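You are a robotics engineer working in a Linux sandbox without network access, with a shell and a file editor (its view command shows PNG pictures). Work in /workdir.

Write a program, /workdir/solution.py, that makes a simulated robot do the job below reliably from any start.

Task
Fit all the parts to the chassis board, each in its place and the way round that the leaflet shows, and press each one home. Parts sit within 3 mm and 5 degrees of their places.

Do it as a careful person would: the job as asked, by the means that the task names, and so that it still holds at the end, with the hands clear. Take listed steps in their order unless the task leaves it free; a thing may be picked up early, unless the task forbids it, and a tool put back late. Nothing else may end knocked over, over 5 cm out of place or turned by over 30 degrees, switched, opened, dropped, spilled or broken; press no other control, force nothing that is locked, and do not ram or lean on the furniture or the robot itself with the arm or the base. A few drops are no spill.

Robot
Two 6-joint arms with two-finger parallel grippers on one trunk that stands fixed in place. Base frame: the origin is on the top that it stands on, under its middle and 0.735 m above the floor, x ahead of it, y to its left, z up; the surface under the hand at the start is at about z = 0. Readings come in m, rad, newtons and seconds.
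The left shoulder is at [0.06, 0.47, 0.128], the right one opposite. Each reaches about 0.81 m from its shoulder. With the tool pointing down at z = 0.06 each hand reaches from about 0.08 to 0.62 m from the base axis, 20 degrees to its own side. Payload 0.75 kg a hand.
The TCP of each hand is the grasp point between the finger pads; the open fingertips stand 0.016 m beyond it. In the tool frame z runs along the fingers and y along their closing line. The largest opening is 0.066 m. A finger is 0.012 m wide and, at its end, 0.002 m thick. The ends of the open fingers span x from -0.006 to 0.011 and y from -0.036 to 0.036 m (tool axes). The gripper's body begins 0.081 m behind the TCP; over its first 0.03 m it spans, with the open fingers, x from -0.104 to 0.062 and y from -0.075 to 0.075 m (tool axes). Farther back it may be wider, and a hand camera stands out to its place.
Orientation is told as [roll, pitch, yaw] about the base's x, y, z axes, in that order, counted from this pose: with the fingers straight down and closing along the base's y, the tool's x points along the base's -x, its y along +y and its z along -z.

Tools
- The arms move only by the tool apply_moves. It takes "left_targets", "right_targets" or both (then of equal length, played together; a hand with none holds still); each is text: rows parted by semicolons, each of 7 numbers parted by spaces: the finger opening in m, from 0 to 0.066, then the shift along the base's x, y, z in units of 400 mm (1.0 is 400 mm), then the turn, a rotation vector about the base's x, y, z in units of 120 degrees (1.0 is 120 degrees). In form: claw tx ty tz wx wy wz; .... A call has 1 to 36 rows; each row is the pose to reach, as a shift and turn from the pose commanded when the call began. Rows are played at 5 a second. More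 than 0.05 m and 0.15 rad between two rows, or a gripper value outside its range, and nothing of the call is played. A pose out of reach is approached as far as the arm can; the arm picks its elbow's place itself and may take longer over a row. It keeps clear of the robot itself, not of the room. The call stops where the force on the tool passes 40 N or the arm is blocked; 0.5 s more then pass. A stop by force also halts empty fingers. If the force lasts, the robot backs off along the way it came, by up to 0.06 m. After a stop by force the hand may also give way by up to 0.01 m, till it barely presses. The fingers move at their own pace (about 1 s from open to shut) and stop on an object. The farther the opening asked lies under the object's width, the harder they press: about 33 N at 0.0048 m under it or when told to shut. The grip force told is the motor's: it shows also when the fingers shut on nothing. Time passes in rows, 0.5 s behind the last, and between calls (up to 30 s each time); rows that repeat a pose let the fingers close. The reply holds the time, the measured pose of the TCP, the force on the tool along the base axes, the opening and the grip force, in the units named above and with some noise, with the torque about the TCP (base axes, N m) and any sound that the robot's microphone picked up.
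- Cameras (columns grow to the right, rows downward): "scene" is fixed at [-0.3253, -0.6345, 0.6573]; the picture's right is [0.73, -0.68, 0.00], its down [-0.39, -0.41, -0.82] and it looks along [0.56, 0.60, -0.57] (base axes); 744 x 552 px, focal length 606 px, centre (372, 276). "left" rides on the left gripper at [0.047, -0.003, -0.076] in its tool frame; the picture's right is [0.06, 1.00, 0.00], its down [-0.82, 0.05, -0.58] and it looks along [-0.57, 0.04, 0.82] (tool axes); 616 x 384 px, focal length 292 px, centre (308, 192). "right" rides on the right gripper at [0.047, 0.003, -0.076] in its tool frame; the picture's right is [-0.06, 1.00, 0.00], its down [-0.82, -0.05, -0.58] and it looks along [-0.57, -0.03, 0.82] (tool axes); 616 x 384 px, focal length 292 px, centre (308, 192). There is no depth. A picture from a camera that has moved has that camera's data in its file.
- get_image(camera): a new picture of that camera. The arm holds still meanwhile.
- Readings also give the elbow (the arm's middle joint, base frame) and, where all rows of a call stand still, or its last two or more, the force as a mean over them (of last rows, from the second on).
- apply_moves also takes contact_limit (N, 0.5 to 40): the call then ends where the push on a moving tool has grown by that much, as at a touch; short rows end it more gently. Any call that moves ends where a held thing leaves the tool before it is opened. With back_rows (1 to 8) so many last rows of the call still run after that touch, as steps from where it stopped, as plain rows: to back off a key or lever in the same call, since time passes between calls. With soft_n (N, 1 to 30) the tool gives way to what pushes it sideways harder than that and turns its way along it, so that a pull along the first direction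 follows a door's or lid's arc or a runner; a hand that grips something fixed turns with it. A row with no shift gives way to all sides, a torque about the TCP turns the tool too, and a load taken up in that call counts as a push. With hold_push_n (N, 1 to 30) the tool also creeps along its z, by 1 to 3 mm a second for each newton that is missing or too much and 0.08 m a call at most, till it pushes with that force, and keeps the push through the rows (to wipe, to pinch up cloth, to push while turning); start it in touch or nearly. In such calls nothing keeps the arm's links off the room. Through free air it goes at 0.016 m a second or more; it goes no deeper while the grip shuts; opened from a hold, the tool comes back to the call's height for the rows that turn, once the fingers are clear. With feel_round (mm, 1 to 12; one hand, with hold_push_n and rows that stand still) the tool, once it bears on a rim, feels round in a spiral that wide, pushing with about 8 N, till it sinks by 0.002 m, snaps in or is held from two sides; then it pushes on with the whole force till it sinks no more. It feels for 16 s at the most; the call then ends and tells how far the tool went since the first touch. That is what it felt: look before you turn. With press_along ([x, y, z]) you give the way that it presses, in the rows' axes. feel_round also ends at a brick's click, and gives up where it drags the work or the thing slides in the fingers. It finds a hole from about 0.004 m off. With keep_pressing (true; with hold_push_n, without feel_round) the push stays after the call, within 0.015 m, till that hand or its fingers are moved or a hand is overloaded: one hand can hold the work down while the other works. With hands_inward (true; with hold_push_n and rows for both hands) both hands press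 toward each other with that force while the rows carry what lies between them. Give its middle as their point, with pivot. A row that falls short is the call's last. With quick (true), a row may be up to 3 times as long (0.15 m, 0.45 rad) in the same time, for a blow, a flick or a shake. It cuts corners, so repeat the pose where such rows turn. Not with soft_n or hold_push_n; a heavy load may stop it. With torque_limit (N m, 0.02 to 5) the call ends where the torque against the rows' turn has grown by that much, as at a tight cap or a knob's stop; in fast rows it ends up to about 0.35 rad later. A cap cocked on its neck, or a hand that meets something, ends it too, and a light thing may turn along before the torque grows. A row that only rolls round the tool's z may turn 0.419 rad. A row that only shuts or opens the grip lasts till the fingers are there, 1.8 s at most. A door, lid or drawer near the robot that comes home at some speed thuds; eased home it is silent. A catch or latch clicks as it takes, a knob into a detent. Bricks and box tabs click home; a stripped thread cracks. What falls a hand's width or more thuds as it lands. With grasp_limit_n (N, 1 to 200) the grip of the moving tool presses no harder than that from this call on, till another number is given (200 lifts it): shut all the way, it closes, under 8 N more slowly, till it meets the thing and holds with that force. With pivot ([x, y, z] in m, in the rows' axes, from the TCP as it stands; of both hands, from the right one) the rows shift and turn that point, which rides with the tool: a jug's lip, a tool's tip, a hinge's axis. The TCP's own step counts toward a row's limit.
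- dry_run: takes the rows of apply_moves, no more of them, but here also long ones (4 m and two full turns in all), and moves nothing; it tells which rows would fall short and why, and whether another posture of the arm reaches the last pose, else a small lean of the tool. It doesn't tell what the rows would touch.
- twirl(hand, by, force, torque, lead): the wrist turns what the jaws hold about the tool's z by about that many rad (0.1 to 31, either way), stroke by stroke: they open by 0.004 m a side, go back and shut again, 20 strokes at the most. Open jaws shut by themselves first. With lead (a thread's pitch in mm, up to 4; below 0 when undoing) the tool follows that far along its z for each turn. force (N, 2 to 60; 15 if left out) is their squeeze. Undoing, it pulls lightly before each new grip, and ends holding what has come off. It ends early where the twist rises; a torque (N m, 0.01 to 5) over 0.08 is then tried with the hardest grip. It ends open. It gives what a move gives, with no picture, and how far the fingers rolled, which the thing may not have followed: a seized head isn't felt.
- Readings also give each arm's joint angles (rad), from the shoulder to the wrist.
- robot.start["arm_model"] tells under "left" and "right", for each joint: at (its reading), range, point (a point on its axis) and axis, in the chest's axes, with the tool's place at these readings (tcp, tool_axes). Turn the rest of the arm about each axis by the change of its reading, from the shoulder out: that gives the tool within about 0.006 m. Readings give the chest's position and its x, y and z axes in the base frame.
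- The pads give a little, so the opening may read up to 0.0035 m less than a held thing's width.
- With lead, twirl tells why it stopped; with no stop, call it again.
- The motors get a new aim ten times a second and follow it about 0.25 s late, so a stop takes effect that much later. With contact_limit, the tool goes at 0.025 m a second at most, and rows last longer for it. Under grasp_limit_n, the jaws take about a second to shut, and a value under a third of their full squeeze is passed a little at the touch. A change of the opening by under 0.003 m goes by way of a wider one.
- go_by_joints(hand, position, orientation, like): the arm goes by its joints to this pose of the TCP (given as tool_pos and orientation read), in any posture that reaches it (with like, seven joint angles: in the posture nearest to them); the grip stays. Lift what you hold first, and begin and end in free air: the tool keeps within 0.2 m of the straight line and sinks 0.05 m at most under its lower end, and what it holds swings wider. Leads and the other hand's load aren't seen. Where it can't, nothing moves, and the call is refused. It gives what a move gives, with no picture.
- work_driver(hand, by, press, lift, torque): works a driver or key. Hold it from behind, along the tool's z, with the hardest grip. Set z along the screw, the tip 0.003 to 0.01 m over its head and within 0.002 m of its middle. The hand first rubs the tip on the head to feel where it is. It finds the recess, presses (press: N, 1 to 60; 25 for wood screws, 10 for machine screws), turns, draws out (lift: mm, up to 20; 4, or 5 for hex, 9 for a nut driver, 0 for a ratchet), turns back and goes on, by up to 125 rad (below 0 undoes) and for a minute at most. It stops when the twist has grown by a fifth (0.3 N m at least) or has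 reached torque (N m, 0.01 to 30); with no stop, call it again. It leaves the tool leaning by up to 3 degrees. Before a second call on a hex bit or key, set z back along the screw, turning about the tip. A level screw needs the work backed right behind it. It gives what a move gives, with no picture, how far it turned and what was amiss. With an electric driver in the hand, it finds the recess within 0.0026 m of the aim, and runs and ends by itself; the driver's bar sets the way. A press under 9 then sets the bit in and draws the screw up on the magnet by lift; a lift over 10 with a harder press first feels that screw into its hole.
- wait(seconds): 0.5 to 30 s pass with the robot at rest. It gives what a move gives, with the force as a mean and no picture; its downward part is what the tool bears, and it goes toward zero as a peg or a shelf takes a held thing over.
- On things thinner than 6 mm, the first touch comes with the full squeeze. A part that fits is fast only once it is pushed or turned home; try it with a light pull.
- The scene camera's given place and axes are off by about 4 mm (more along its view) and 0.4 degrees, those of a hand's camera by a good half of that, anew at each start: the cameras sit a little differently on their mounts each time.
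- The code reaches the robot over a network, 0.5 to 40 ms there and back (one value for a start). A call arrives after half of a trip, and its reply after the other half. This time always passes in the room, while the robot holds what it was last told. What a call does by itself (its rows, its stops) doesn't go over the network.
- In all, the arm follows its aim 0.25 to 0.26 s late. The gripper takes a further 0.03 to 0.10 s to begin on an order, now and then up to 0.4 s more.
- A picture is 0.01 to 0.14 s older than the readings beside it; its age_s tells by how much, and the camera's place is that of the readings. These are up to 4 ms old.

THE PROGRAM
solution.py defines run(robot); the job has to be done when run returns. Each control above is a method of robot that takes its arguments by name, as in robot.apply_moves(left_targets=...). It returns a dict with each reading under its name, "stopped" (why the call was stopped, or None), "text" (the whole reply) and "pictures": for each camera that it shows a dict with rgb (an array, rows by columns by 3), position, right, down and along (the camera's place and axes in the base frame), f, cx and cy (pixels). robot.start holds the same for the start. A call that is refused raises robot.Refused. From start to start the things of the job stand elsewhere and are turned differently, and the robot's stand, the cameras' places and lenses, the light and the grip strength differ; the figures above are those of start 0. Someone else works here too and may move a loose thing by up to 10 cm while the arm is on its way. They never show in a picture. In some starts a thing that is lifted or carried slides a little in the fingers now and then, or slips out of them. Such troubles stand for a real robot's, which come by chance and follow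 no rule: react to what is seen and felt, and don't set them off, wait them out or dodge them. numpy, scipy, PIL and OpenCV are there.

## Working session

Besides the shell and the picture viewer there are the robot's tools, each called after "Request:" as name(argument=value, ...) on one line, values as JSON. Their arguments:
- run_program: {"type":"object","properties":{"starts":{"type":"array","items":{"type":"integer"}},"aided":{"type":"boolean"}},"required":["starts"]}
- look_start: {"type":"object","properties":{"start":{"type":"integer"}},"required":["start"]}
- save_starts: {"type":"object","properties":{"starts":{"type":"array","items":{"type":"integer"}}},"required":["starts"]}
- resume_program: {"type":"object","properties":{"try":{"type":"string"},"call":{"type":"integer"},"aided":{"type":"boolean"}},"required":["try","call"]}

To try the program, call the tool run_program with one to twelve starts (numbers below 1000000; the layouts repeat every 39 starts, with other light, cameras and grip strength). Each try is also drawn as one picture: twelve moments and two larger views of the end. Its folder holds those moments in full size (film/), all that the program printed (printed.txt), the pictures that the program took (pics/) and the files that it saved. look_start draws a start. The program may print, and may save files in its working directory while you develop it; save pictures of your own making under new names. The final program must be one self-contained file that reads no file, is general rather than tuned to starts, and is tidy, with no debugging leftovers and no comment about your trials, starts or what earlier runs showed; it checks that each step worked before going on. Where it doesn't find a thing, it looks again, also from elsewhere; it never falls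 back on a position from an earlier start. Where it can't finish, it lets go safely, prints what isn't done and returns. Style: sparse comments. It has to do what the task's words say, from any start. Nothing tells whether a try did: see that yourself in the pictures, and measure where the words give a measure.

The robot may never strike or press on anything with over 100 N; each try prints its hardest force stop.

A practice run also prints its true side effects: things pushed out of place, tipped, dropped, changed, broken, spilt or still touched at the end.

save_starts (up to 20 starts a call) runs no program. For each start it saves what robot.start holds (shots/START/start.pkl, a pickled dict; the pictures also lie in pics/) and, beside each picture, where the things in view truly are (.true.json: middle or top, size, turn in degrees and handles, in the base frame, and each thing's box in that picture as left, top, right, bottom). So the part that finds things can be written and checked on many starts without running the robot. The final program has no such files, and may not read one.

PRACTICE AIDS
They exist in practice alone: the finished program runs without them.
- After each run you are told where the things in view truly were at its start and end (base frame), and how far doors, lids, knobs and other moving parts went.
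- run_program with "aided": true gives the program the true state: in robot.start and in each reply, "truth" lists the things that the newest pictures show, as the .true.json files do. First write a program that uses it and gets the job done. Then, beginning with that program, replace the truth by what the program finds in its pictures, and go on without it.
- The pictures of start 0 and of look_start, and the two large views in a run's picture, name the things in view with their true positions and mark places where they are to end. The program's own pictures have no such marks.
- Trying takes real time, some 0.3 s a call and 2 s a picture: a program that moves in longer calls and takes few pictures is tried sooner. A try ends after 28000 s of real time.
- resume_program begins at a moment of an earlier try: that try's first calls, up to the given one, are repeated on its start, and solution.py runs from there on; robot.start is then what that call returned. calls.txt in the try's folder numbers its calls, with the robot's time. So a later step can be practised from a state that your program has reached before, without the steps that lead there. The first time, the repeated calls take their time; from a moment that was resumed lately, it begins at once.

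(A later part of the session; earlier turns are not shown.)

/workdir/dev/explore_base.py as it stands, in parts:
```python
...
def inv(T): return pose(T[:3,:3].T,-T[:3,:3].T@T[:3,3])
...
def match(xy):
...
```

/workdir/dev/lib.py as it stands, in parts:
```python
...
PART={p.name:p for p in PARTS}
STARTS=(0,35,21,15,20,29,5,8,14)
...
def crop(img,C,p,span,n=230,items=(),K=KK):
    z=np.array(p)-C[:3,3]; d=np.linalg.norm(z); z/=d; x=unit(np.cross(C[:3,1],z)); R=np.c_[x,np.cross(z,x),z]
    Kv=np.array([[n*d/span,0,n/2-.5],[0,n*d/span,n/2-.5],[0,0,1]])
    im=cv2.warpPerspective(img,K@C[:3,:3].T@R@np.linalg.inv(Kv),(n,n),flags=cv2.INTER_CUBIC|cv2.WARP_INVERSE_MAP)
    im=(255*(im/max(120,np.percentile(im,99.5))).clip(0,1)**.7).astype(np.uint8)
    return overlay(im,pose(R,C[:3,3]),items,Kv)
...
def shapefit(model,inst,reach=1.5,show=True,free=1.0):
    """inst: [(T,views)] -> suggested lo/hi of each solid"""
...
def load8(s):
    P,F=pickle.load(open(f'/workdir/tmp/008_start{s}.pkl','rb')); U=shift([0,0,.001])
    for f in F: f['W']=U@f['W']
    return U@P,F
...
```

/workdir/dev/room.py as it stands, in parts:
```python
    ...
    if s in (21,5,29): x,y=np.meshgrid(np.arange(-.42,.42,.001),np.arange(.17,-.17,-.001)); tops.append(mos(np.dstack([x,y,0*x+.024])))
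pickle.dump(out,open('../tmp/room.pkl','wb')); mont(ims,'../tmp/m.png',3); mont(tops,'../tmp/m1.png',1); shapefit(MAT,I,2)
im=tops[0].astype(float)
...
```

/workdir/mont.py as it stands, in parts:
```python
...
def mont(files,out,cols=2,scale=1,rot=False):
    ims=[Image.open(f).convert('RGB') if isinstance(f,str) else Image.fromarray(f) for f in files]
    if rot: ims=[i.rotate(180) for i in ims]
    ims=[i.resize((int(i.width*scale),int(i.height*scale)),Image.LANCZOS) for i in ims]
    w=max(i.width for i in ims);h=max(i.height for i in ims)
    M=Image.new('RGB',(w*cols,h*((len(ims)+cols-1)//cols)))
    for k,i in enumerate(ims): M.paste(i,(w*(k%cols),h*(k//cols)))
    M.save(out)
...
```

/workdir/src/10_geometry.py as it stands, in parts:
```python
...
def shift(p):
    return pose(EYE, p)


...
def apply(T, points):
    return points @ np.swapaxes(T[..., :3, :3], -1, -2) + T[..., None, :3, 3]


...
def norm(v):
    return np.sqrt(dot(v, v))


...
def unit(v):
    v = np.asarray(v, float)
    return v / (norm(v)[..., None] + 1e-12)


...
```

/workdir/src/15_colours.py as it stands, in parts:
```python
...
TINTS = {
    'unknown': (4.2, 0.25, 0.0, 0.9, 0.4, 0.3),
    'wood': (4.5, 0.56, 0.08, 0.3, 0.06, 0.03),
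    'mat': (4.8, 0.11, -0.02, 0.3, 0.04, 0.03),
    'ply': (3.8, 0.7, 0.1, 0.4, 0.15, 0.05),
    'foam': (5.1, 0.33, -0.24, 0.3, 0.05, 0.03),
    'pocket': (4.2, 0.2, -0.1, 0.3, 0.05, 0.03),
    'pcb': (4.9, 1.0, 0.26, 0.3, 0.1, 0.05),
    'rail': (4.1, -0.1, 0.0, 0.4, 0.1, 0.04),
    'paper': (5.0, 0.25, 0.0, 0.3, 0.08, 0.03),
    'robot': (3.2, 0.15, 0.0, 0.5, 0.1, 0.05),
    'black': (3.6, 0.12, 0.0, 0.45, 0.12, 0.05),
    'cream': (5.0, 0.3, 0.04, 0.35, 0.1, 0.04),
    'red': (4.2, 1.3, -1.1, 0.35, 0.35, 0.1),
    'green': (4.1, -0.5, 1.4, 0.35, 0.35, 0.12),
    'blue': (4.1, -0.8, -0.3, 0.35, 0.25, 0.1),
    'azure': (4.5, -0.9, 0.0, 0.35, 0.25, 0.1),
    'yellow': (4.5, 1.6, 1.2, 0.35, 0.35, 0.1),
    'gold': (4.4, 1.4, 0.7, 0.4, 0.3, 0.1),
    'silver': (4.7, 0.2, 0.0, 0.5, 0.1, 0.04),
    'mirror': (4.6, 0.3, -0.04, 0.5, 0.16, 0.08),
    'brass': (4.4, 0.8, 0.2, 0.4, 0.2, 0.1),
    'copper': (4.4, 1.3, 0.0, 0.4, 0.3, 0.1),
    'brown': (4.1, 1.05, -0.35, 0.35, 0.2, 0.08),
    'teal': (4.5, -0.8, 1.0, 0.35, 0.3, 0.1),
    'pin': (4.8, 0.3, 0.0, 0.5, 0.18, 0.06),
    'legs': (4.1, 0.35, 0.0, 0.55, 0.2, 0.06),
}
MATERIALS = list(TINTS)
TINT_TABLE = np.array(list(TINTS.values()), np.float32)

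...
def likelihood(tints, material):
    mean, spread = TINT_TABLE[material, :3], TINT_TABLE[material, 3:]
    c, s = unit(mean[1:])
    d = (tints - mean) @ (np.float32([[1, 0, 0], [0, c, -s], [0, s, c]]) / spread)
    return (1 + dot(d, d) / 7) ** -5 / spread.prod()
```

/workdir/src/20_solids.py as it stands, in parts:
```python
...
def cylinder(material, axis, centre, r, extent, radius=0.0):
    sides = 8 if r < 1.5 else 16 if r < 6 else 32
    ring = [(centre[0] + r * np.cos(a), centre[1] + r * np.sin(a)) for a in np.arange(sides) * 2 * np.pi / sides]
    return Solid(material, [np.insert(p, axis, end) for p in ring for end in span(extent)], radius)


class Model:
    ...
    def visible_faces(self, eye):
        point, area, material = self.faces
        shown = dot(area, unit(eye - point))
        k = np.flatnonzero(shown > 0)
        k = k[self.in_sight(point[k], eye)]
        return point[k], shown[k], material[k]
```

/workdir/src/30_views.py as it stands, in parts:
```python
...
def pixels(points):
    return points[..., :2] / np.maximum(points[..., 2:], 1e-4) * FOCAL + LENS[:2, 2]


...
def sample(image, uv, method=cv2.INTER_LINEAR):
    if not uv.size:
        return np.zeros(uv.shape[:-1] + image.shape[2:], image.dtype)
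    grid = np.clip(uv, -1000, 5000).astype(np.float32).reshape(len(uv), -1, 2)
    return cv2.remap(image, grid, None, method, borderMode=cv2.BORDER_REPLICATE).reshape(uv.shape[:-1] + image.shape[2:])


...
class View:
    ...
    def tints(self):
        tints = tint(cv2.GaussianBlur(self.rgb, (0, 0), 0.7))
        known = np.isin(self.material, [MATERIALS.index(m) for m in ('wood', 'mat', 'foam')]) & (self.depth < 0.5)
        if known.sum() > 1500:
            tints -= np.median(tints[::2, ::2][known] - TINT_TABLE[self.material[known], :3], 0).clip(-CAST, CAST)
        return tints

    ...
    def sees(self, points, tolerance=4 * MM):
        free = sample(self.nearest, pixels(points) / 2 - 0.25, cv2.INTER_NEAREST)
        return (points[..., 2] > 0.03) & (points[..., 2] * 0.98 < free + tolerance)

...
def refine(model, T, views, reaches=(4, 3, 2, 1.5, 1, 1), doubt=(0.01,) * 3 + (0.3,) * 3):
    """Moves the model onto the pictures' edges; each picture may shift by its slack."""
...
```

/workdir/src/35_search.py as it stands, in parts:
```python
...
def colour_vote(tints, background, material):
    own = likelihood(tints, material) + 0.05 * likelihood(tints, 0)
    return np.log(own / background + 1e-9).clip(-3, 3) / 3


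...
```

```bash
cd /workdir/dev; cat > shape.py <<'E'
from lib import *
COL={}
for part in PARTS:
    if len(sys.argv)>1 and not any(a in part.name for a in sys.argv[1:]): continue
    I=[pickle.load(open(f,'rb')) for f in glob.glob(f'../tmp/inst/{part.name}_*.pkl')]
    for T,V in I:
        for v in V:
            v.rgb=np.float32(v.rgb); v.tints=np.float32(v.tints); M=inv(v.camera)@T; p,a,m=part.visible_faces(inv(M)[:3,3]); l=apply(M,p); a=a*v.sees(l); t=sample(v.tints,pixels(l))
            for k in np.unique(m): COL.setdefault(k,[]).append(np.c_[t,a][m==k])
            for k in np.unique(v.material):
                x=v.tints[::2,::2][(cv2.erode(np.uint8(v.material==k),np.ones((3,3)))>0)&(v.depth<.35)][::97]
                if k: COL.setdefault(k,[]).append(np.c_[x,np.full(len(x),1e-8)])
    print(part.name,len(I)); shapefit(part,[(refine(part,T,V,(2,1.5,1.5)),V) for T,V in I],2)
def wq(x,w,q): o=np.argsort(x); return np.interp(np.array(q)*w.sum(),np.cumsum(w[o]),x[o])
for k in sorted(COL):
    A=np.concatenate(COL[k]); w=A[:,3]; mu=np.array([wq(A[:,i],w,[.25,.5,.75]).mean() for i in range(3)]); c,s=unit(mu[1:]); d=(A[:,:3]-mu)@[[1,0,0],[0,c,-s],[0,s,c]]
    if len(sys.argv)==1: print("    '%s': (%.1f, %.2f, %.2f, %.2f, %.2f, %.3f),"%(MATERIALS[k],*mu,*[wq(abs(d[:,i]),w,.75)/1.25 for i in range(3)]))
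E
python3 shape.py; cat > ov.py <<'E'
from lib import *
ims=[]; nv=int(sys.argv[1])
for a in sys.argv[2:]:
    for f in sorted(glob.glob(f'../tmp/inst/*{a}*.pkl')):
        n,s=os.path.basename(f)[:-4].split('_'); part=PART[n]; T,V=pickle.load(open(f,'rb'))
        for v in V[-nv:]:
            im=crop(v.rgb,v.camera,at(T,part.centre),part.radius*2.2,260,[(part,T)]); cv2.putText(im,s,(3,14),0,.5,(255,255,0)); ims.append(im)
mont(ims,'../tmp/m.png',7)
E
python3 ov.py 3 tuner
```

```text
green card 8
  green   x[-25.0,24.9]  y[-1.0,1.0]  z[6.6,45.9]
  cream   x[-26.0,26.0]  y[-4.0,4.1]  z[0.0,5.8]
  cream   x[-21.9?,22.2?]  y[-2.0?,2.6?]  z[-5.8?,0.1?]
red card 9
  red     x[-25.0,24.9]  y[-1.2,1.0]  z[6.5,46.0]
  cream   x[-25.9,25.9?]  y[-3.6,4.1]  z[-0.3,5.5]
  cream   x[-22.2?,21.9?]  y[-2.6?,2.6?]  z[-5.7?,0.0?]
blue card 8
  blue    x[-25.0,25.0]  y[-1.0,1.1]  z[6.7,46.0]
  cream   x[-25.7,25.9]  y[-3.8,3.8]  z[-0.0,7.0]
  cream   x[-21.4?,21.7?]  y[-3.2?,2.1?]  z[-5.8?,0.4?]
yellow card 9
  yellow  x[-25.0,24.9]  y[-1.1,1.1]  z[6.5,46.0]
  cream   x[-25.8,25.8]  y[-3.9,4.0]  z[-0.2,6.9]
  cream   x[-22.2?,21.7?]  y[-2.2?,2.1]  z[-5.9?,0.3?]
flyback transformer 8
  black   x[-21.0,20.6]  y[-16.0,15.7]  z[-0.4,6.0]
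  black   x[-19.7,10.8]  y[-15.0,15.3]  z[6.0,46.3]
  black   x[12.9,20.2]  y[-6.3,6.1]  z[6.2,46.1?]
  black   x[-7.0,20.2]  y[-5.8,5.9]  z[46.4,51.7]
  black   x[-12.5,1.4]  y[-17.9,-12.2?]  z[9.3,38.3]
  red     x[-14.0,-7.6]  y[-2.9?,2.8?]  z[46.3?,54.3]
  cream   x[-8.2?,-2.2?]  y[-19.4?,-17.4?]  z[15.1?,20.6?]
  cream   x[-8.3?,-2.1?]  y[-19.3?,-17.8?]  z[27.3?,33.3?]
  pin     x[-15.6,-14.5]  y[-0.8?,0.6?]  z[-5.6?,-0.2?]
  pin     x[14.3,15.5]  y[-0.7?,0.5?]  z[-5.9?,-0.5?]
silver heat sink 9
  silver  x[-14.0,13.9]  y[-4.0,-3.1]  z[0.1,39.9]
  black   x[-7.3,7.4]  y[-8.7,-4.4]  z[6.7,25.5]
  mirror  x[-2.5?,2.3?]  y[-9.2?,-8.7?]  z[20.3?,25.1?]
  silver  x[-13.9,-12.5]  y[-2.9,8.0]  z[0.1,39.9]
  silver  x[-8.6,-7.2]  y[-2.1?,8.0]  z[0.1,40.0]
  silver  x[-3.4,-1.9]  y[-2.6?,8.0]  z[0.1,39.9]
  silver  x[1.9,3.4]  y[-2.7?,8.0]  z[0.1,40.0]
  silver  x[7.2,8.6]  y[-2.0?,8.0]  z[0.1,40.0]
  silver  x[12.6,14.0]  y[-3.1,8.1]  z[0.1,40.0]
  pin     x[-11.6,-10.4]  y[-0.4?,0.7?]  z[-5.3?,0.2?]
  pin     x[10.3,11.6]  y[-0.2?,0.6?]  z[-5.3?,0.4?]
yellow transformer 9
  black   x[-16.9,16.9]  y[-13.8,13.9]  z[0.0,4.4]
  black   x[-16.5,16.6]  y[-5.7,5.9]  z[4.5,31.7]
  yellow  x[-11.9,11.9]  y[5.8,13.0]  z[8.4,28.0]
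  yellow  x[-11.9,12.0]  y[-12.9,-5.7]  z[8.4,28.0]
  pin     x[-13.4?,-12.3?]  y[-0.5?,0.7?]  z[-5.4?,-0.2?]
  pin     x[12.7?,13.8?]  y[-0.6,0.7]  z[-5.6?,-0.2?]
gold heat sink 8
  gold    x[-14.0,14.0]  y[-4.1,-2.6]  z[0.0,40.0]
  black   x[-7.3,7.4]  y[-8.5,-4.5]  z[6.7,26.0]
  mirror  x[-2.5,2.1]  y[-9.0,-8.3?]  z[20.5?,25.3]
  gold    x[-14.0,-12.5]  y[-2.9,7.8]  z[0.3,40.0]
  gold    x[-8.8,-7.3]  y[-2.5?,8.0]  z[0.1,40.0]
  gold    x[-3.5,-2.0]  y[-2.4?,8.0]  z[0.1,40.0]
  gold    x[1.8,3.3]  y[-2.2?,8.0]  z[0.1,39.9]
  gold    x[7.1,8.6]  y[-2.5?,8.0]  z[0.1,39.9]
  gold    x[12.5,13.9]  y[-2.5,8.1]  z[0.1,40.0]
  pin     x[-11.4,-10.4]  y[-0.5?,0.3?]  z[-5.3?,0.1?]
  pin     x[10.6,11.4]  y[-0.6,0.6?]  z[-5.3?,0.1?]
tuner 8
  mirror  x[-8.0,7.8]  y[-26.8,27.3]  z[0.2,40.0]
  cream   x[-4.9,4.7]  y[-14.9,15.5]  z[39.8,40.5]
  brass   x[-4.5,4.5]  y[-35.5,-27.1]  z[25.2,34.1]
  cream   x[-4.2?,3.5]  y[-21.6?,22.0?]  z[-5.4,0.0]
blue capacitor 9
  blue    x[-12.3,12.0]  y[-12.2,12.2]  z[-0.1,37.7]
  silver  x[-10.5,10.5]  y[-10.5,10.3]  z[37.8,37.9]
  cream   x[-4.7,4.1]  y[-12.5,-11.4?]  z[0.8,37.7]
  pin     x[-5.5,-4.6]  y[-0.8,0.5]  z[-5.3?,-0.0?]
  pin     x[4.4,5.4]  y[-0.6,0.7]  z[-5.5?,-0.1?]
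brown capacitor 8
  brown   x[-10.0,10.0]  y[-10.0,9.8]  z[0.1,27.7]
  silver  x[-7.8,8.0]  y[-8.2?,8.2]  z[27.7,27.9]
  cream   x[-3.3,3.7]  y[-10.3,-9.2?]  z[0.9,27.7]
  pin     x[-5.7,-4.4]  y[-0.8,0.4?]  z[-5.4?,-0.0?]
  pin     x[4.2,5.5]  y[-0.3,0.6]  z[-5.3?,0.1?]
delay line 8
  teal    x[-16.9,16.9]  y[-4.2,4.2]  z[0.1,28.0]
  cream   x[-11.9?,12.1?]  y[-3.4,3.7]  z[27.9,28.0]
  pin     x[-12.5,-11.4]  y[-0.2?,0.7?]  z[-5.2?,0.2?]
  pin     x[11.5,12.6]  y[-0.2?,0.8?]  z[-5.2?,0.2?]
long chip 9
  black   x[-25.8,26.0]  y[-6.9,7.0]  z[3.9,8.0]
  cream   x[-23.6,-18.2]  y[-3.0,2.6]  z[8.3,8.4]
  legs    x[-23.8,23.9]  y[-6.9,6.9]  z[-0.1,4.0]
  mirror  x[-23.7,23.9]  y[-6.3,6.3]  z[-6.0,-0.3]
mains choke 9
  black   x[-11.9,11.8]  y[-8.9,8.8]  z[-0.4,3.0]
  black   x[-11.8,11.7]  y[-2.9,2.8]  z[3.1,22.1]
  copper  x[-7.7,-0.9]  y[-7.9,7.8]  z[4.6,20.2]
  copper  x[0.8,7.6]  y[-7.9,7.8]  z[4.6,20.1]
  pin     x[-8.7,-7.6]  y[-0.7?,0.8?]  z[-5.6?,-0.6?]
  pin     x[7.4,8.6]  y[-0.6?,0.6?]  z[-5.7?,-0.5?]
fuse carrier 8
  black   x[-13.3,13.4]  y[-5.4,5.4]  z[-0.2,8.0]
  red     x[-8.9,8.8]  y[-3.0,2.9]  z[8.6,16.0]
  cream   x[-10.9,10.9]  y[-2.8,2.8]  z[-6.1,0.2?]
relay 5
  azure   x[-9.9,10.0]  y[-7.8,8.0]  z[0.0,20.9]
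  cream   x[-6.6,6.7]  y[-4.4,5.0]  z[21.1,21.2]
  pin     x[-7.0?,-5.8?]  y[-0.9?,0.8?]  z[-5.3?,0.0?]
  pin     x[6.0?,7.2?]  y[-1.0?,1.0?]  z[-5.1?,0.1?]
thermistor 2
  cream   x[-9.0,9.0]  y[-6.9,7.0]  z[-0.8,18.0]
  black   x[-2.8?,2.9?]  y[-3.0?,3.0?]  z[18.1?,18.1?]
  pin     x[-5.5?,-4.4?]  y[-0.9?,0.7?]  z[-6.0?,-0.8?]
  pin     x[4.7?,5.6?]  y[-1.0?,0.6?]  z[-6.0?,-0.8?]
short chip 8
  black   x[-17.8,18.0]  y[-7.0,7.0]  z[3.8,7.8]
  cream   x[-15.6,-10.2]  y[-2.7,2.8]  z[8.1,8.2]
  legs    x[-15.6,15.8]  y[-6.9,6.9]  z[-0.4,3.8]
  mirror  x[-15.7,15.9]  y[-6.0,6.3]  z[-6.0,-0.3]
    'wood': (4.5, 0.56, 0.08, 0.28, 0.05, 0.018),
    'mat': (4.7, 0.11, -0.02, 0.31, 0.03, 0.014),
    'ply': (3.7, 0.82, 0.17, 0.42, 0.22, 0.048),
    'foam': (5.1, 0.33, -0.24, 0.24, 0.05, 0.017),
    'pocket': (4.3, 0.33, -0.18, 0.40, 0.08, 0.098),
    'pcb': (5.0, 0.92, 0.22, 0.20, 0.16, 0.051),
    'rail': (4.0, 0.07, -0.02, 0.45, 0.11, 0.047),
    'paper': (4.8, 0.29, 0.03, 0.53, 0.14, 0.025),
    'robot': (3.5, 0.34, -0.03, 0.48, 0.11, 0.074),
    'black': (3.7, 0.26, -0.04, 0.37, 0.11, 0.070),
    'cream': (4.9, 0.30, 0.01, 0.42, 0.14, 0.061),
    'red': (4.1, 1.32, -0.84, 0.41, 0.44, 0.079),
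    'green': (4.2, -0.12, 1.08, 0.38, 0.54, 0.243),
    'blue': (4.0, -0.59, -0.34, 0.35, 0.23, 0.148),
    'azure': (4.4, -0.88, -0.07, 0.29, 0.18, 0.102),
    'yellow': (4.2, 1.67, 1.04, 0.38, 0.65, 0.135),
    'gold': (4.3, 1.25, 0.60, 0.50, 0.30, 0.066),
    'silver': (4.5, 0.21, -0.01, 0.47, 0.08, 0.026),
    'mirror': (4.6, 0.31, -0.01, 0.37, 0.15, 0.085),
    'brass': (4.5, 0.67, 0.17, 0.35, 0.12, 0.072),
    'copper': (3.8, 1.41, 0.04, 0.48, 0.27, 0.116),
    'brown': (4.0, 0.96, -0.11, 0.30, 0.19, 0.067),
    'teal': (4.5, -0.79, 0.97, 0.21, 0.20, 0.034),
    'pin': (4.5, 0.25, 0.00, 0.40, 0.15, 0.042),
    'legs': (4.0, 0.34, 0.01, 0.38, 0.17, 0.056),
```

View /workdir/tmp/m.png

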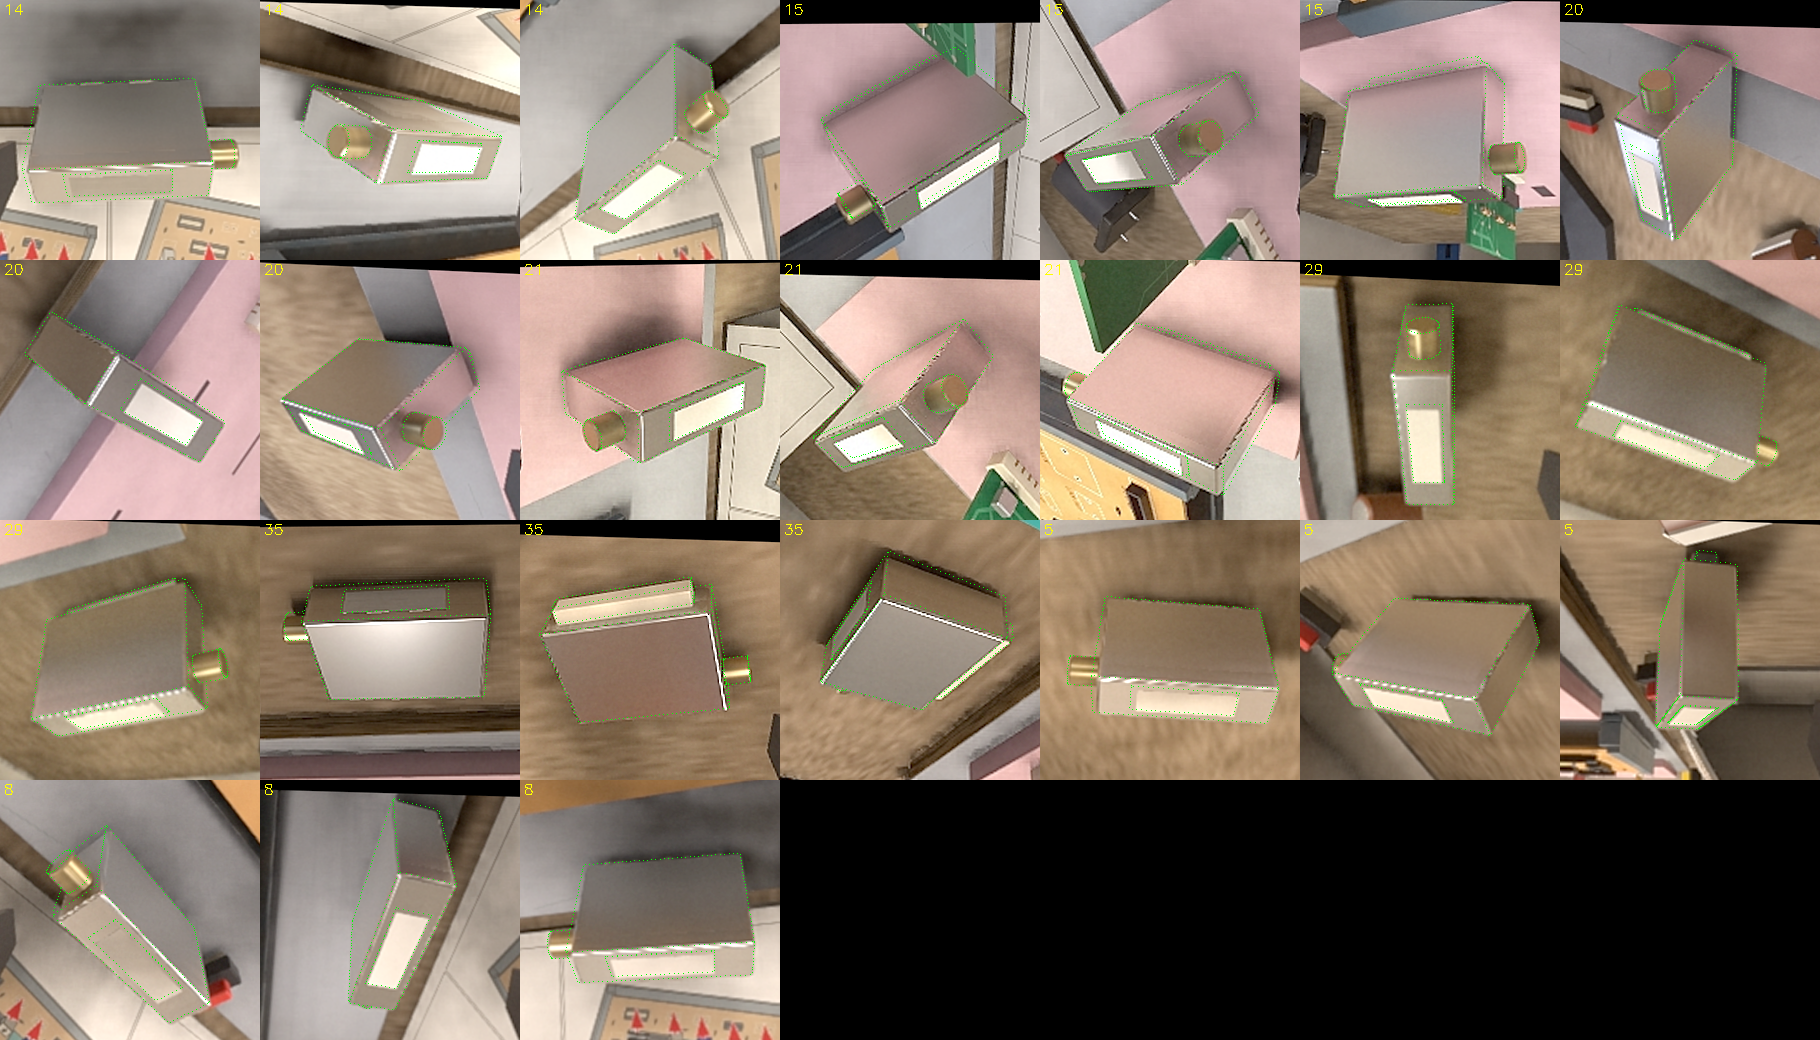

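```bash
cd /workdir/dev; cat > t1.py <<'E'
from lib import *
ims=[]
x,z=np.meshgrid(np.arange(-.03,.03,.0002),np.arange(.05,-.004,-.0002))
for n in ('green','red','blue','yellow'):
    c=[]
    for s in STARTS:
        if not os.path.exists(f'../tmp/inst/{n} card_{s}.pkl'): continue
        T,_=pickle.load(open(f'../tmp/inst/{n} card_{s}.pkl','rb'))
        if T[0,1]<0: T=T@HALF_TURN
        b=[]
        for f in load8(s)[1]:
            e=at(inv(T),f['W'][:3,3])-[0,0,.02]; u=pixels(apply(inv(f['W'])@T,np.dstack([x,0*x-.004,z])))
            if e[1]<0 and u.min()>0 and u[...,0].max()<616 and (u[...,1].max()<135 or (u[...,0].min()>200 and u[...,0].max()<415 and u[...,1].max()<384)): b.append((-e[1]/norm(e)**2,s,sample(f['img'],u,cv2.INTER_CUBIC)))
        if b: c.append(max(b,key=lambda a:a[0]))
    c=sorted(c,key=lambda a:-a[0])
    for _,s,im in (c*4)[:4]: im[::50,::5]=255; im[::5,::50]=255; cv2.putText(im,str(s),(3,14),0,.5,(255,255,0)); ims.append(im)
mont(ims,'../tmp/m.png',4)
E
python3 t1.py
```

```text
(no output)
```

View /workdir/tmp/m.png

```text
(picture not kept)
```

```bash
cd /workdir; cat > src/25_parts.py <<'E'


class Part(Model):
    """Its origin lies between its pins or over its plug, on the underside of its body."""

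    def __init__(self, name, seat, solids, symmetric=False):
        super().__init__(solids)
        self.name, self.seat, self.symmetric = name, shift(np.array(seat) * MM), symmetric
        self.body_centre = UP * self.high / 2


def pins(spacing):
    return [cylinder('pin', 2, (x, 0), 0.6, (-5.4, 0)) for x in (-spacing / 2, spacing / 2)]


def card(colour, seat, chip_x, chip_z, can_x):
    resistors = [cylinder('brass', 0, (-2.5, 30), 1.5, (x - 3, x + 3)) for x in (-15, 0, 15)]
    return Part(colour + ' card', (seat, 74, 6), [
        box(colour, 25, 1, (7, 46)), box('cream', 26, 4, (0, 7), 0.6), *resistors,
        box('black', (chip_x - 9, chip_x + 9), (-3.5, -1), (chip_z - 3, chip_z + 3), 0.4),
        box('silver', (can_x - 4, can_x + 4), (-5.4, -1), (11, 19), 0.8), box('cream', 22, 2.5, (-6, 0))])


def heat_sink(colour, seat):
    fins = [box(colour, (x - 0.7, x + 0.7), (-2.5, 8), (0, 40)) for x in np.linspace(-13.3, 13.3, 6)]
    return Part(colour + ' heat sink', (seat, 22, 0), [
        box(colour, 14, (-4, -2.5), (0, 40)), box('black', 7.5, (-8.6, -4), (6.5, 25.5), 0.6),
        cylinder('mirror', 1, (0, 22.5), 2.4, (-9.2, -8.6)), *fins, *pins(22)])


def capacitor(colour, seat, r, height):
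    return Part(colour + ' capacitor', (seat, -32, 0), [
        cylinder(colour, 2, (0, 0), r, (0, height), 1),
        cylinder('silver', 2, (0, 0), r - 1.6, (height, height + 0.1)),
        box('cream', 0.35 * r, (-r - 0.4, 1.5 - r), (1, height)), *pins(10)])


def chip(name, seat, half):
    return Part(name, seat, [
        box('black', half, 7, (4, 8)), cylinder('cream', 2, (5 - half, 0), 2.8, (8, 8.2)),
        box('legs', half - 2.2, 7, (0, 4)), box('mirror', half - 2, 6.2, (-6, 0), 0.4)])


STEPS = [
    [card('green', -100, -12, 17, 16), card('red', -36, 10, 20, -14), card('blue', 28, -6, 23, 8),
     card('yellow', 92, 12, 18, -16)],
    [Part('flyback transformer', (-104, 22, 0), [
        box('black', 21, 16, (0, 6), 1.4), cylinder('black', 2, (-4, 0), 15, (6, 46)),
        box('black', (13, 20.4), 6, (6, 46)), box('black', (-7, 20.4), 6, (46, 52)),
        box('black', (-12.5, 1.5), (-18, -12), (9, 38.5), 0.8), cylinder('red', 2, (-10.7, 0), 3, (46, 54.3)),
        cylinder('cream', 1, (-5, 18), 3, (-19.5, -18)), cylinder('cream', 1, (-5, 30.4), 3, (-19.5, -18)),
        *pins(30)]),
     heat_sink('silver', -50)],
    [Part('yellow transformer', (0, 22, 0), [
        box('black', 17, 14, (0, 4), 0.8), box('black', 17, 6, (4, 32), 0.4),
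        box('yellow', 12, (6, 13), (8, 28), 2.5), box('yellow', 12, (-13, -6), (8, 28), 2.5), *pins(26)], True),
     heat_sink('gold', 50),
     Part('tuner', (104, 8, 6), [
         box('mirror', 8, 27, (0, 40), 0.6), box('cream', 4.5, 15, (40, 40.3)),
         cylinder('brass', 1, (0, 30), 4.5, (-35.5, -27)), box('cream', 3, 22, (-6, 0), 0.4)])],
    [capacitor('blue', -108, 12, 38), capacitor('brown', -62, 10, 28),
     Part('delay line', (-14, -30, 0), [
         box('teal', 17, 4.5, (0, 28), 1.2), box('cream', 12, 3, (28, 28.1)), *pins(24)], True),
     chip('long chip', (48, -30, 6), 26)],
    [Part('mains choke', (-108, -74, 0), [
        box('black', 12, 9, (0, 3.2), 0.8), box('black', 12, 3, (3.2, 22.3), 0.6),
        cylinder('copper', 0, (0, 12.6), 8, (-7.6, -0.8)), cylinder('copper', 0, (0, 12.6), 8, (0.8, 7.6)),
        *pins(16)], True),
     Part('fuse carrier', (-62, -74, 6), [
         box('black', 13.5, 5.5, (0, 8), 0.8), box('red', 9, 3, (8, 16), 1.2), box('cream', 11, 3, (-6, 0), 0.4)], True),
     Part('relay', (-16, -74, 0), [
         box('azure', 10, 8, (0, 21), 1), box('cream', 6.5, 4.6, (21, 21.2)), *pins(13)], True),
     Part('thermistor', (26, -74, 0), [
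         box('cream', 9, 7, (0, 18), 1.2), cylinder('black', 2, (0, 0), 3, (18, 18.2)), *pins(10)], True),
     chip('short chip', (84, -72, 6), 18)],
]
PARTS = [part for step in STEPS for part in step]
E
python3 - <<'E'
import re
p='src/15_colours.py'; s=open(p).read()
new='''    'unknown': (4.2, 0.25, 0.0, 0.9, 0.4, 0.3),
    'wood': (4.45, 0.56, 0.08, 0.36, 0.06, 0.025),
    'mat': (4.65, 0.12, -0.02, 0.38, 0.045, 0.02),
    'ply': (3.7, 0.82, 0.17, 0.42, 0.22, 0.05),
    'foam': (5.0, 0.33, -0.24, 0.34, 0.05, 0.025),
    'pocket': (4.2, 0.3, -0.15, 0.36, 0.07, 0.06),
    'pcb': (4.9, 0.95, 0.22, 0.3, 0.15, 0.05),
    'rail': (4.0, 0.03, -0.02, 0.45, 0.11, 0.045),
    'paper': (4.9, 0.29, 0.03, 0.45, 0.12, 0.025),
    'robot': (3.4, 0.3, -0.03, 0.48, 0.11, 0.07),
    'black': (3.7, 0.24, -0.04, 0.38, 0.11, 0.07),
    'cream': (4.95, 0.3, 0.02, 0.38, 0.12, 0.045),
    'red': (4.1, 1.35, -0.87, 0.4, 0.4, 0.08),
    'green': (4.2, -0.25, 1.2, 0.38, 0.4, 0.2),
    'blue': (4.0, -0.62, -0.34, 0.35, 0.23, 0.13),
    'azure': (4.4, -0.88, -0.07, 0.32, 0.2, 0.1),
    'yellow': (4.3, 1.65, 1.05, 0.38, 0.55, 0.14),
    'gold': (4.3, 1.25, 0.6, 0.48, 0.3, 0.08),
    'silver': (4.5, 0.21, -0.01, 0.5, 0.09, 0.03),
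    'mirror': (4.6, 0.28, -0.01, 0.42, 0.13, 0.06),
    'brass': (4.5, 0.7, 0.17, 0.38, 0.15, 0.08),
    'copper': (3.9, 1.41, 0.04, 0.48, 0.27, 0.12),
    'brown': (4.0, 0.96, -0.11, 0.33, 0.19, 0.07),
    'teal': (4.5, -0.79, 0.97, 0.32, 0.3, 0.07),
    'pin': (4.6, 0.25, 0.0, 0.45, 0.15, 0.045),
    'legs': (4.0, 0.34, 0.01, 0.42, 0.17, 0.06),
'''
s=re.sub(r"    'unknown'.*?\n}",new+"}",s,flags=re.S)
s=s.replace("TINT_TABLE =","SHINY = [MATERIALS.index(m) for m in ('silver', 'mirror', 'pin', 'legs', 'brass')]\nTINT_TABLE =",1)
open(p,'w').write(s)
p='src/35_search.py'; s=open(p).read()
s=s.replace("+ 0.05 * likelihood(tints, 0)\n","+ 0.05 * likelihood(tints, 0) + 0.6 * background * (material in SHINY)\n")
open(p,'w').write(s)
E
cd dev; python3 fit8.py > ../tmp/fit8.txt; python3 shape.py card flyb tuner capac relay therm delay silver| grep -v "^  pin\|brass.*?"; python3 - <<'E'
import re
D={}
for l in open('/workdir/tmp/fit8.txt'):
    m=re.match(r'(\d+) (.*?) (\d) t.*ev \[(.*?)\] frac (\S+)',l); e=list(map(float,m[4].split())); D.setdefault(m[2],[]).append('%s:%s/%.1f'%(m[1],m[5][1:],e[0]-e[-1]))
for k,v in D.items(): print(k,*v)
E
```

```text
green card 8
  green   x[-24.8,25.0]  y[-1.0,1.0]  z[7.3,45.7]
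  cream   x[-26.0,25.8?]  y[-4.2,3.8]  z[0.1,6.6]
  black   x[-21.0,-2.8?]  y[-3.6,-1.2]  z[13.8,19.9]
  silver  x[11.8,19.7]  y[-5.5,-1.2]  z[10.7?,19.7]
  cream   x[-22.1?,21.9?]  y[-2.8?,1.8?]  z[-5.5?,0.2?]
red card 9
  red     x[-25.0,24.9]  y[-1.0,1.3]  z[7.0,45.5]
  cream   x[-25.9,25.9]  y[-3.7,4.2]  z[-0.3,6.4]
  black   x[0.7,19.1]  y[-3.8,-1.2]  z[17.0,23.4]
  silver  x[-17.3,-9.4]  y[-5.6,-1.4]  z[11.4?,19.7]
  cream   x[-22.0?,21.9?]  y[-2.4?,3.0?]  z[-5.9?,0.1?]
blue card 8
  blue    x[-24.9,25.0]  y[-1.0,1.2]  z[7.1,45.4]
  cream   x[-25.9,25.9]  y[-4.4,3.4]  z[-0.6,7.3]
  black   x[-15.0?,3.1?]  y[-3.8,-1.4?]  z[19.9?,26.1]
  silver  x[3.9?,11.9?]  y[-5.5,-1.6?]  z[11.4?,19.5?]
  cream   x[-21.8?,21.7?]  y[-3.1?,2.2?]  z[-6.0?,0.0?]
yellow card 9
  yellow  x[-24.9,24.9]  y[-0.9,1.3]  z[7.3,45.6]
  cream   x[-25.5?,26.0]  y[-4.7,3.5]  z[-0.4,7.5]
  black   x[2.6?,21.0]  y[-3.7,-1.2]  z[14.6?,21.1]
  silver  x[-19.7?,-11.9?]  y[-5.4,-1.2]  z[12.0?,19.8?]
  cream   x[-22.0?,22.0?]  y[-2.7?,1.8?]  z[-5.7?,0.2?]
flyback transformer 8
  black   x[-20.9,20.8]  y[-16.0,15.8]  z[-0.6,5.9]
  black   x[-19.2,11.5]  y[-15.0,15.2]  z[5.9,46.1]
  black   x[13.0,20.6]  y[-6.2,6.1]  z[6.0,46.3]
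  black   x[-6.8,20.6]  y[-5.7,5.8]  z[46.4,52.0]
  black   x[-12.7,1.1]  y[-18.5,-11.2?]  z[8.8,38.5]
  red     x[-13.6?,-7.8]  y[-3.0?,3.0?]  z[46.1?,54.6]
  cream   x[-8.3?,-2.4?]  y[-19.7?,-18.5?]  z[14.9?,20.3?]
  cream   x[-8.9?,-2.2?]  y[-19.4,-18.9?]  z[27.1?,33.7?]
silver heat sink 9
  silver  x[-14.0,14.0]  y[-3.7,-3.4]  z[-0.0,39.9]
  black   x[-7.3,7.3]  y[-8.6,-4.3]  z[6.4,25.0]
  mirror  x[-2.4?,1.9?]  y[-9.1?,-9.1?]  z[19.4?,24.8?]
  silver  x[-14.0,-12.6]  y[-3.4,8.1]  z[0.1,40.0]
  silver  x[-8.7,-7.2]  y[-2.2?,8.1]  z[0.1,40.0]
  silver  x[-3.4,-1.9]  y[-2.6?,8.0]  z[0.1,40.0]
  silver  x[1.9,3.4]  y[-3.0?,8.0]  z[0.1,40.1]
  silver  x[7.2,8.7]  y[-2.5?,8.0]  z[0.1,40.0]
  silver  x[12.5,14.0]  y[-3.3,7.9]  z[0.2,40.0]
tuner 8
  mirror  x[-7.9,7.9]  y[-26.8,26.9]  z[0.1,39.7]
  cream   x[-4.6,4.6]  y[-15.0,15.2]  z[40.2,40.3]
  brass   x[-4.6,4.5]  y[-35.6,-27.2]  z[24.7,33.8]
  cream   x[-4.3?,3.9]  y[-21.9?,21.8?]  z[-5.7,-0.1]
blue capacitor 9
  blue    x[-12.1,12.1]  y[-12.1,12.2]  z[0.0,38.0]
  silver  x[-10.6,10.5]  y[-10.6,10.5]  z[38.0,38.1]
  cream   x[-4.8,4.2]  y[-12.4,-11.7]  z[1.0,38.0]
brown capacitor 8
  brown   x[-10.0,10.0]  y[-10.0,9.8]  z[0.2,28.0]
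  silver  x[-7.8,8.1]  y[-8.9?,8.4]  z[28.0,28.1]
  cream   x[-3.8,3.4]  y[-10.4,-9.3?]  z[1.1,28.0]
delay line 8
  teal    x[-17.0,17.0]  y[-4.4,4.1]  z[0.0,28.0]
  cream   x[-12.1?,12.1?]  y[-3.7,3.6]  z[27.8,27.9]
relay 5
  azure   x[-10.0,9.9]  y[-7.7,8.0]  z[0.0,20.9]
  cream   x[-6.7,6.6]  y[-4.6,4.8]  z[21.1,21.2]
thermistor 2
  cream   x[-9.0,9.0]  y[-6.9,6.9]  z[-0.7,18.1]
  black   x[-2.9?,2.8?]  y[-3.0?,3.0?]  z[18.2?,18.2?]
mains choke 0:.62/5.1 35:.65/4.9 21:.64/6.0 15:.67/4.5 20:.75/6.2 29:.68/4.4 8:.43/4.6 5:.75/5.9 14:.71/6.1
blue capacitor 35:.75/1.2 0:.76/0.9 21:.71/0.2 15:.56/1.6 20:.81/0.1 29:.72/2.1 5:.76/0.4 8:.68/1.4 14:.58/0.9
yellow transformer 0:.56/4.1 35:.59/4.6 21:.54/4.4 15:.53/4.1 20:.67/5.8 29:.66/5.5 8:.50/4.5 5:.54/4.6 14:.53/4.3
long chip 35:.57/0.4 0:.67/1.3 21:.58/0.2 15:.51/0.4 20:.66/1.7 29:.71/0.8 8:.42/0.6 5:.60/0.8 14:.58/0.8
silver heat sink 0:.65/0.1 35:.57/1.8 21:.67/2.1 15:.62/1.0 20:.64/1.1 29:.78/1.9 5:.44/1.9 8:.33/0.2 14:.60/1.8
relay 0:.76/1.7 21:.77/1.2 5:.78/2.2 8:.77/1.7 14:.75/3.7
yellow card 0:.59/0.6 35:.57/1.6 21:.61/2.0 15:.51/1.2 20:.64/1.8 29:.57/1.4 5:.64/2.3 8:.51/1.9 14:.59/1.6
red card 0:.60/1.5 35:.64/2.3 21:.62/2.0 15:.56/2.0 20:.69/3.3 29:.63/1.4 5:.68/2.5 8:.51/1.5 14:.57/1.3
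tuner 35:.70/0.5 21:.45/0.6 15:.51/0.7 20:.49/0.4 29:.57/0.5 5:.52/0.4 8:.40/0.6 14:.49/0.6
delay line 35:.75/0.3 21:.77/0.6 15:.79/0.5 20:.77/0.9 29:.68/0.2 8:.77/0.2 5:.76/0.3 14:.76/0.3
thermistor 21:.68/0.9 14:.61/0.8
gold heat sink 35:.64/3.5 21:.66/3.4 15:.65/1.6 29:.62/3.2 20:.71/4.2 5:.54/3.3 8:.52/1.5 14:.68/3.8
fuse carrier 35:.72/5.6 21:.72/3.4 15:.66/3.7 29:.60/4.7 20:.77/1.3 8:.71/4.2 5:.56/0.0 14:.86/4.3
flyback transformer 35:.63/3.3 21:.60/1.4 15:.51/3.0 29:.53/3.4 20:.52/2.3 5:.38/3.9 8:.49/1.8 14:.59/3.6
brown capacitor 35:.83/0.4 21:.71/1.2 15:.74/0.4 29:.73/3.4 20:.75/1.0 8:.65/0.4 5:.76/1.4 14:.72/1.7
green card 35:.66/1.5 21:.60/1.8 15:.61/1.7 20:.61/1.9 29:.56/1.3 5:.57/2.0 8:.56/1.8 14:.49/1.3
blue card 35:.57/1.7 21:.53/0.4 15:.66/0.9 20:.59/1.5 29:.50/1.9 8:.54/1.9 5:.61/2.3 14:.71/1.6
short chip 35:.70/0.6 21:.77/1.2 15:.60/0.8 20:.58/0.5 29:.66/1.3 5:.59/1.1 8:.54/1.0 14:.81/1.4
```

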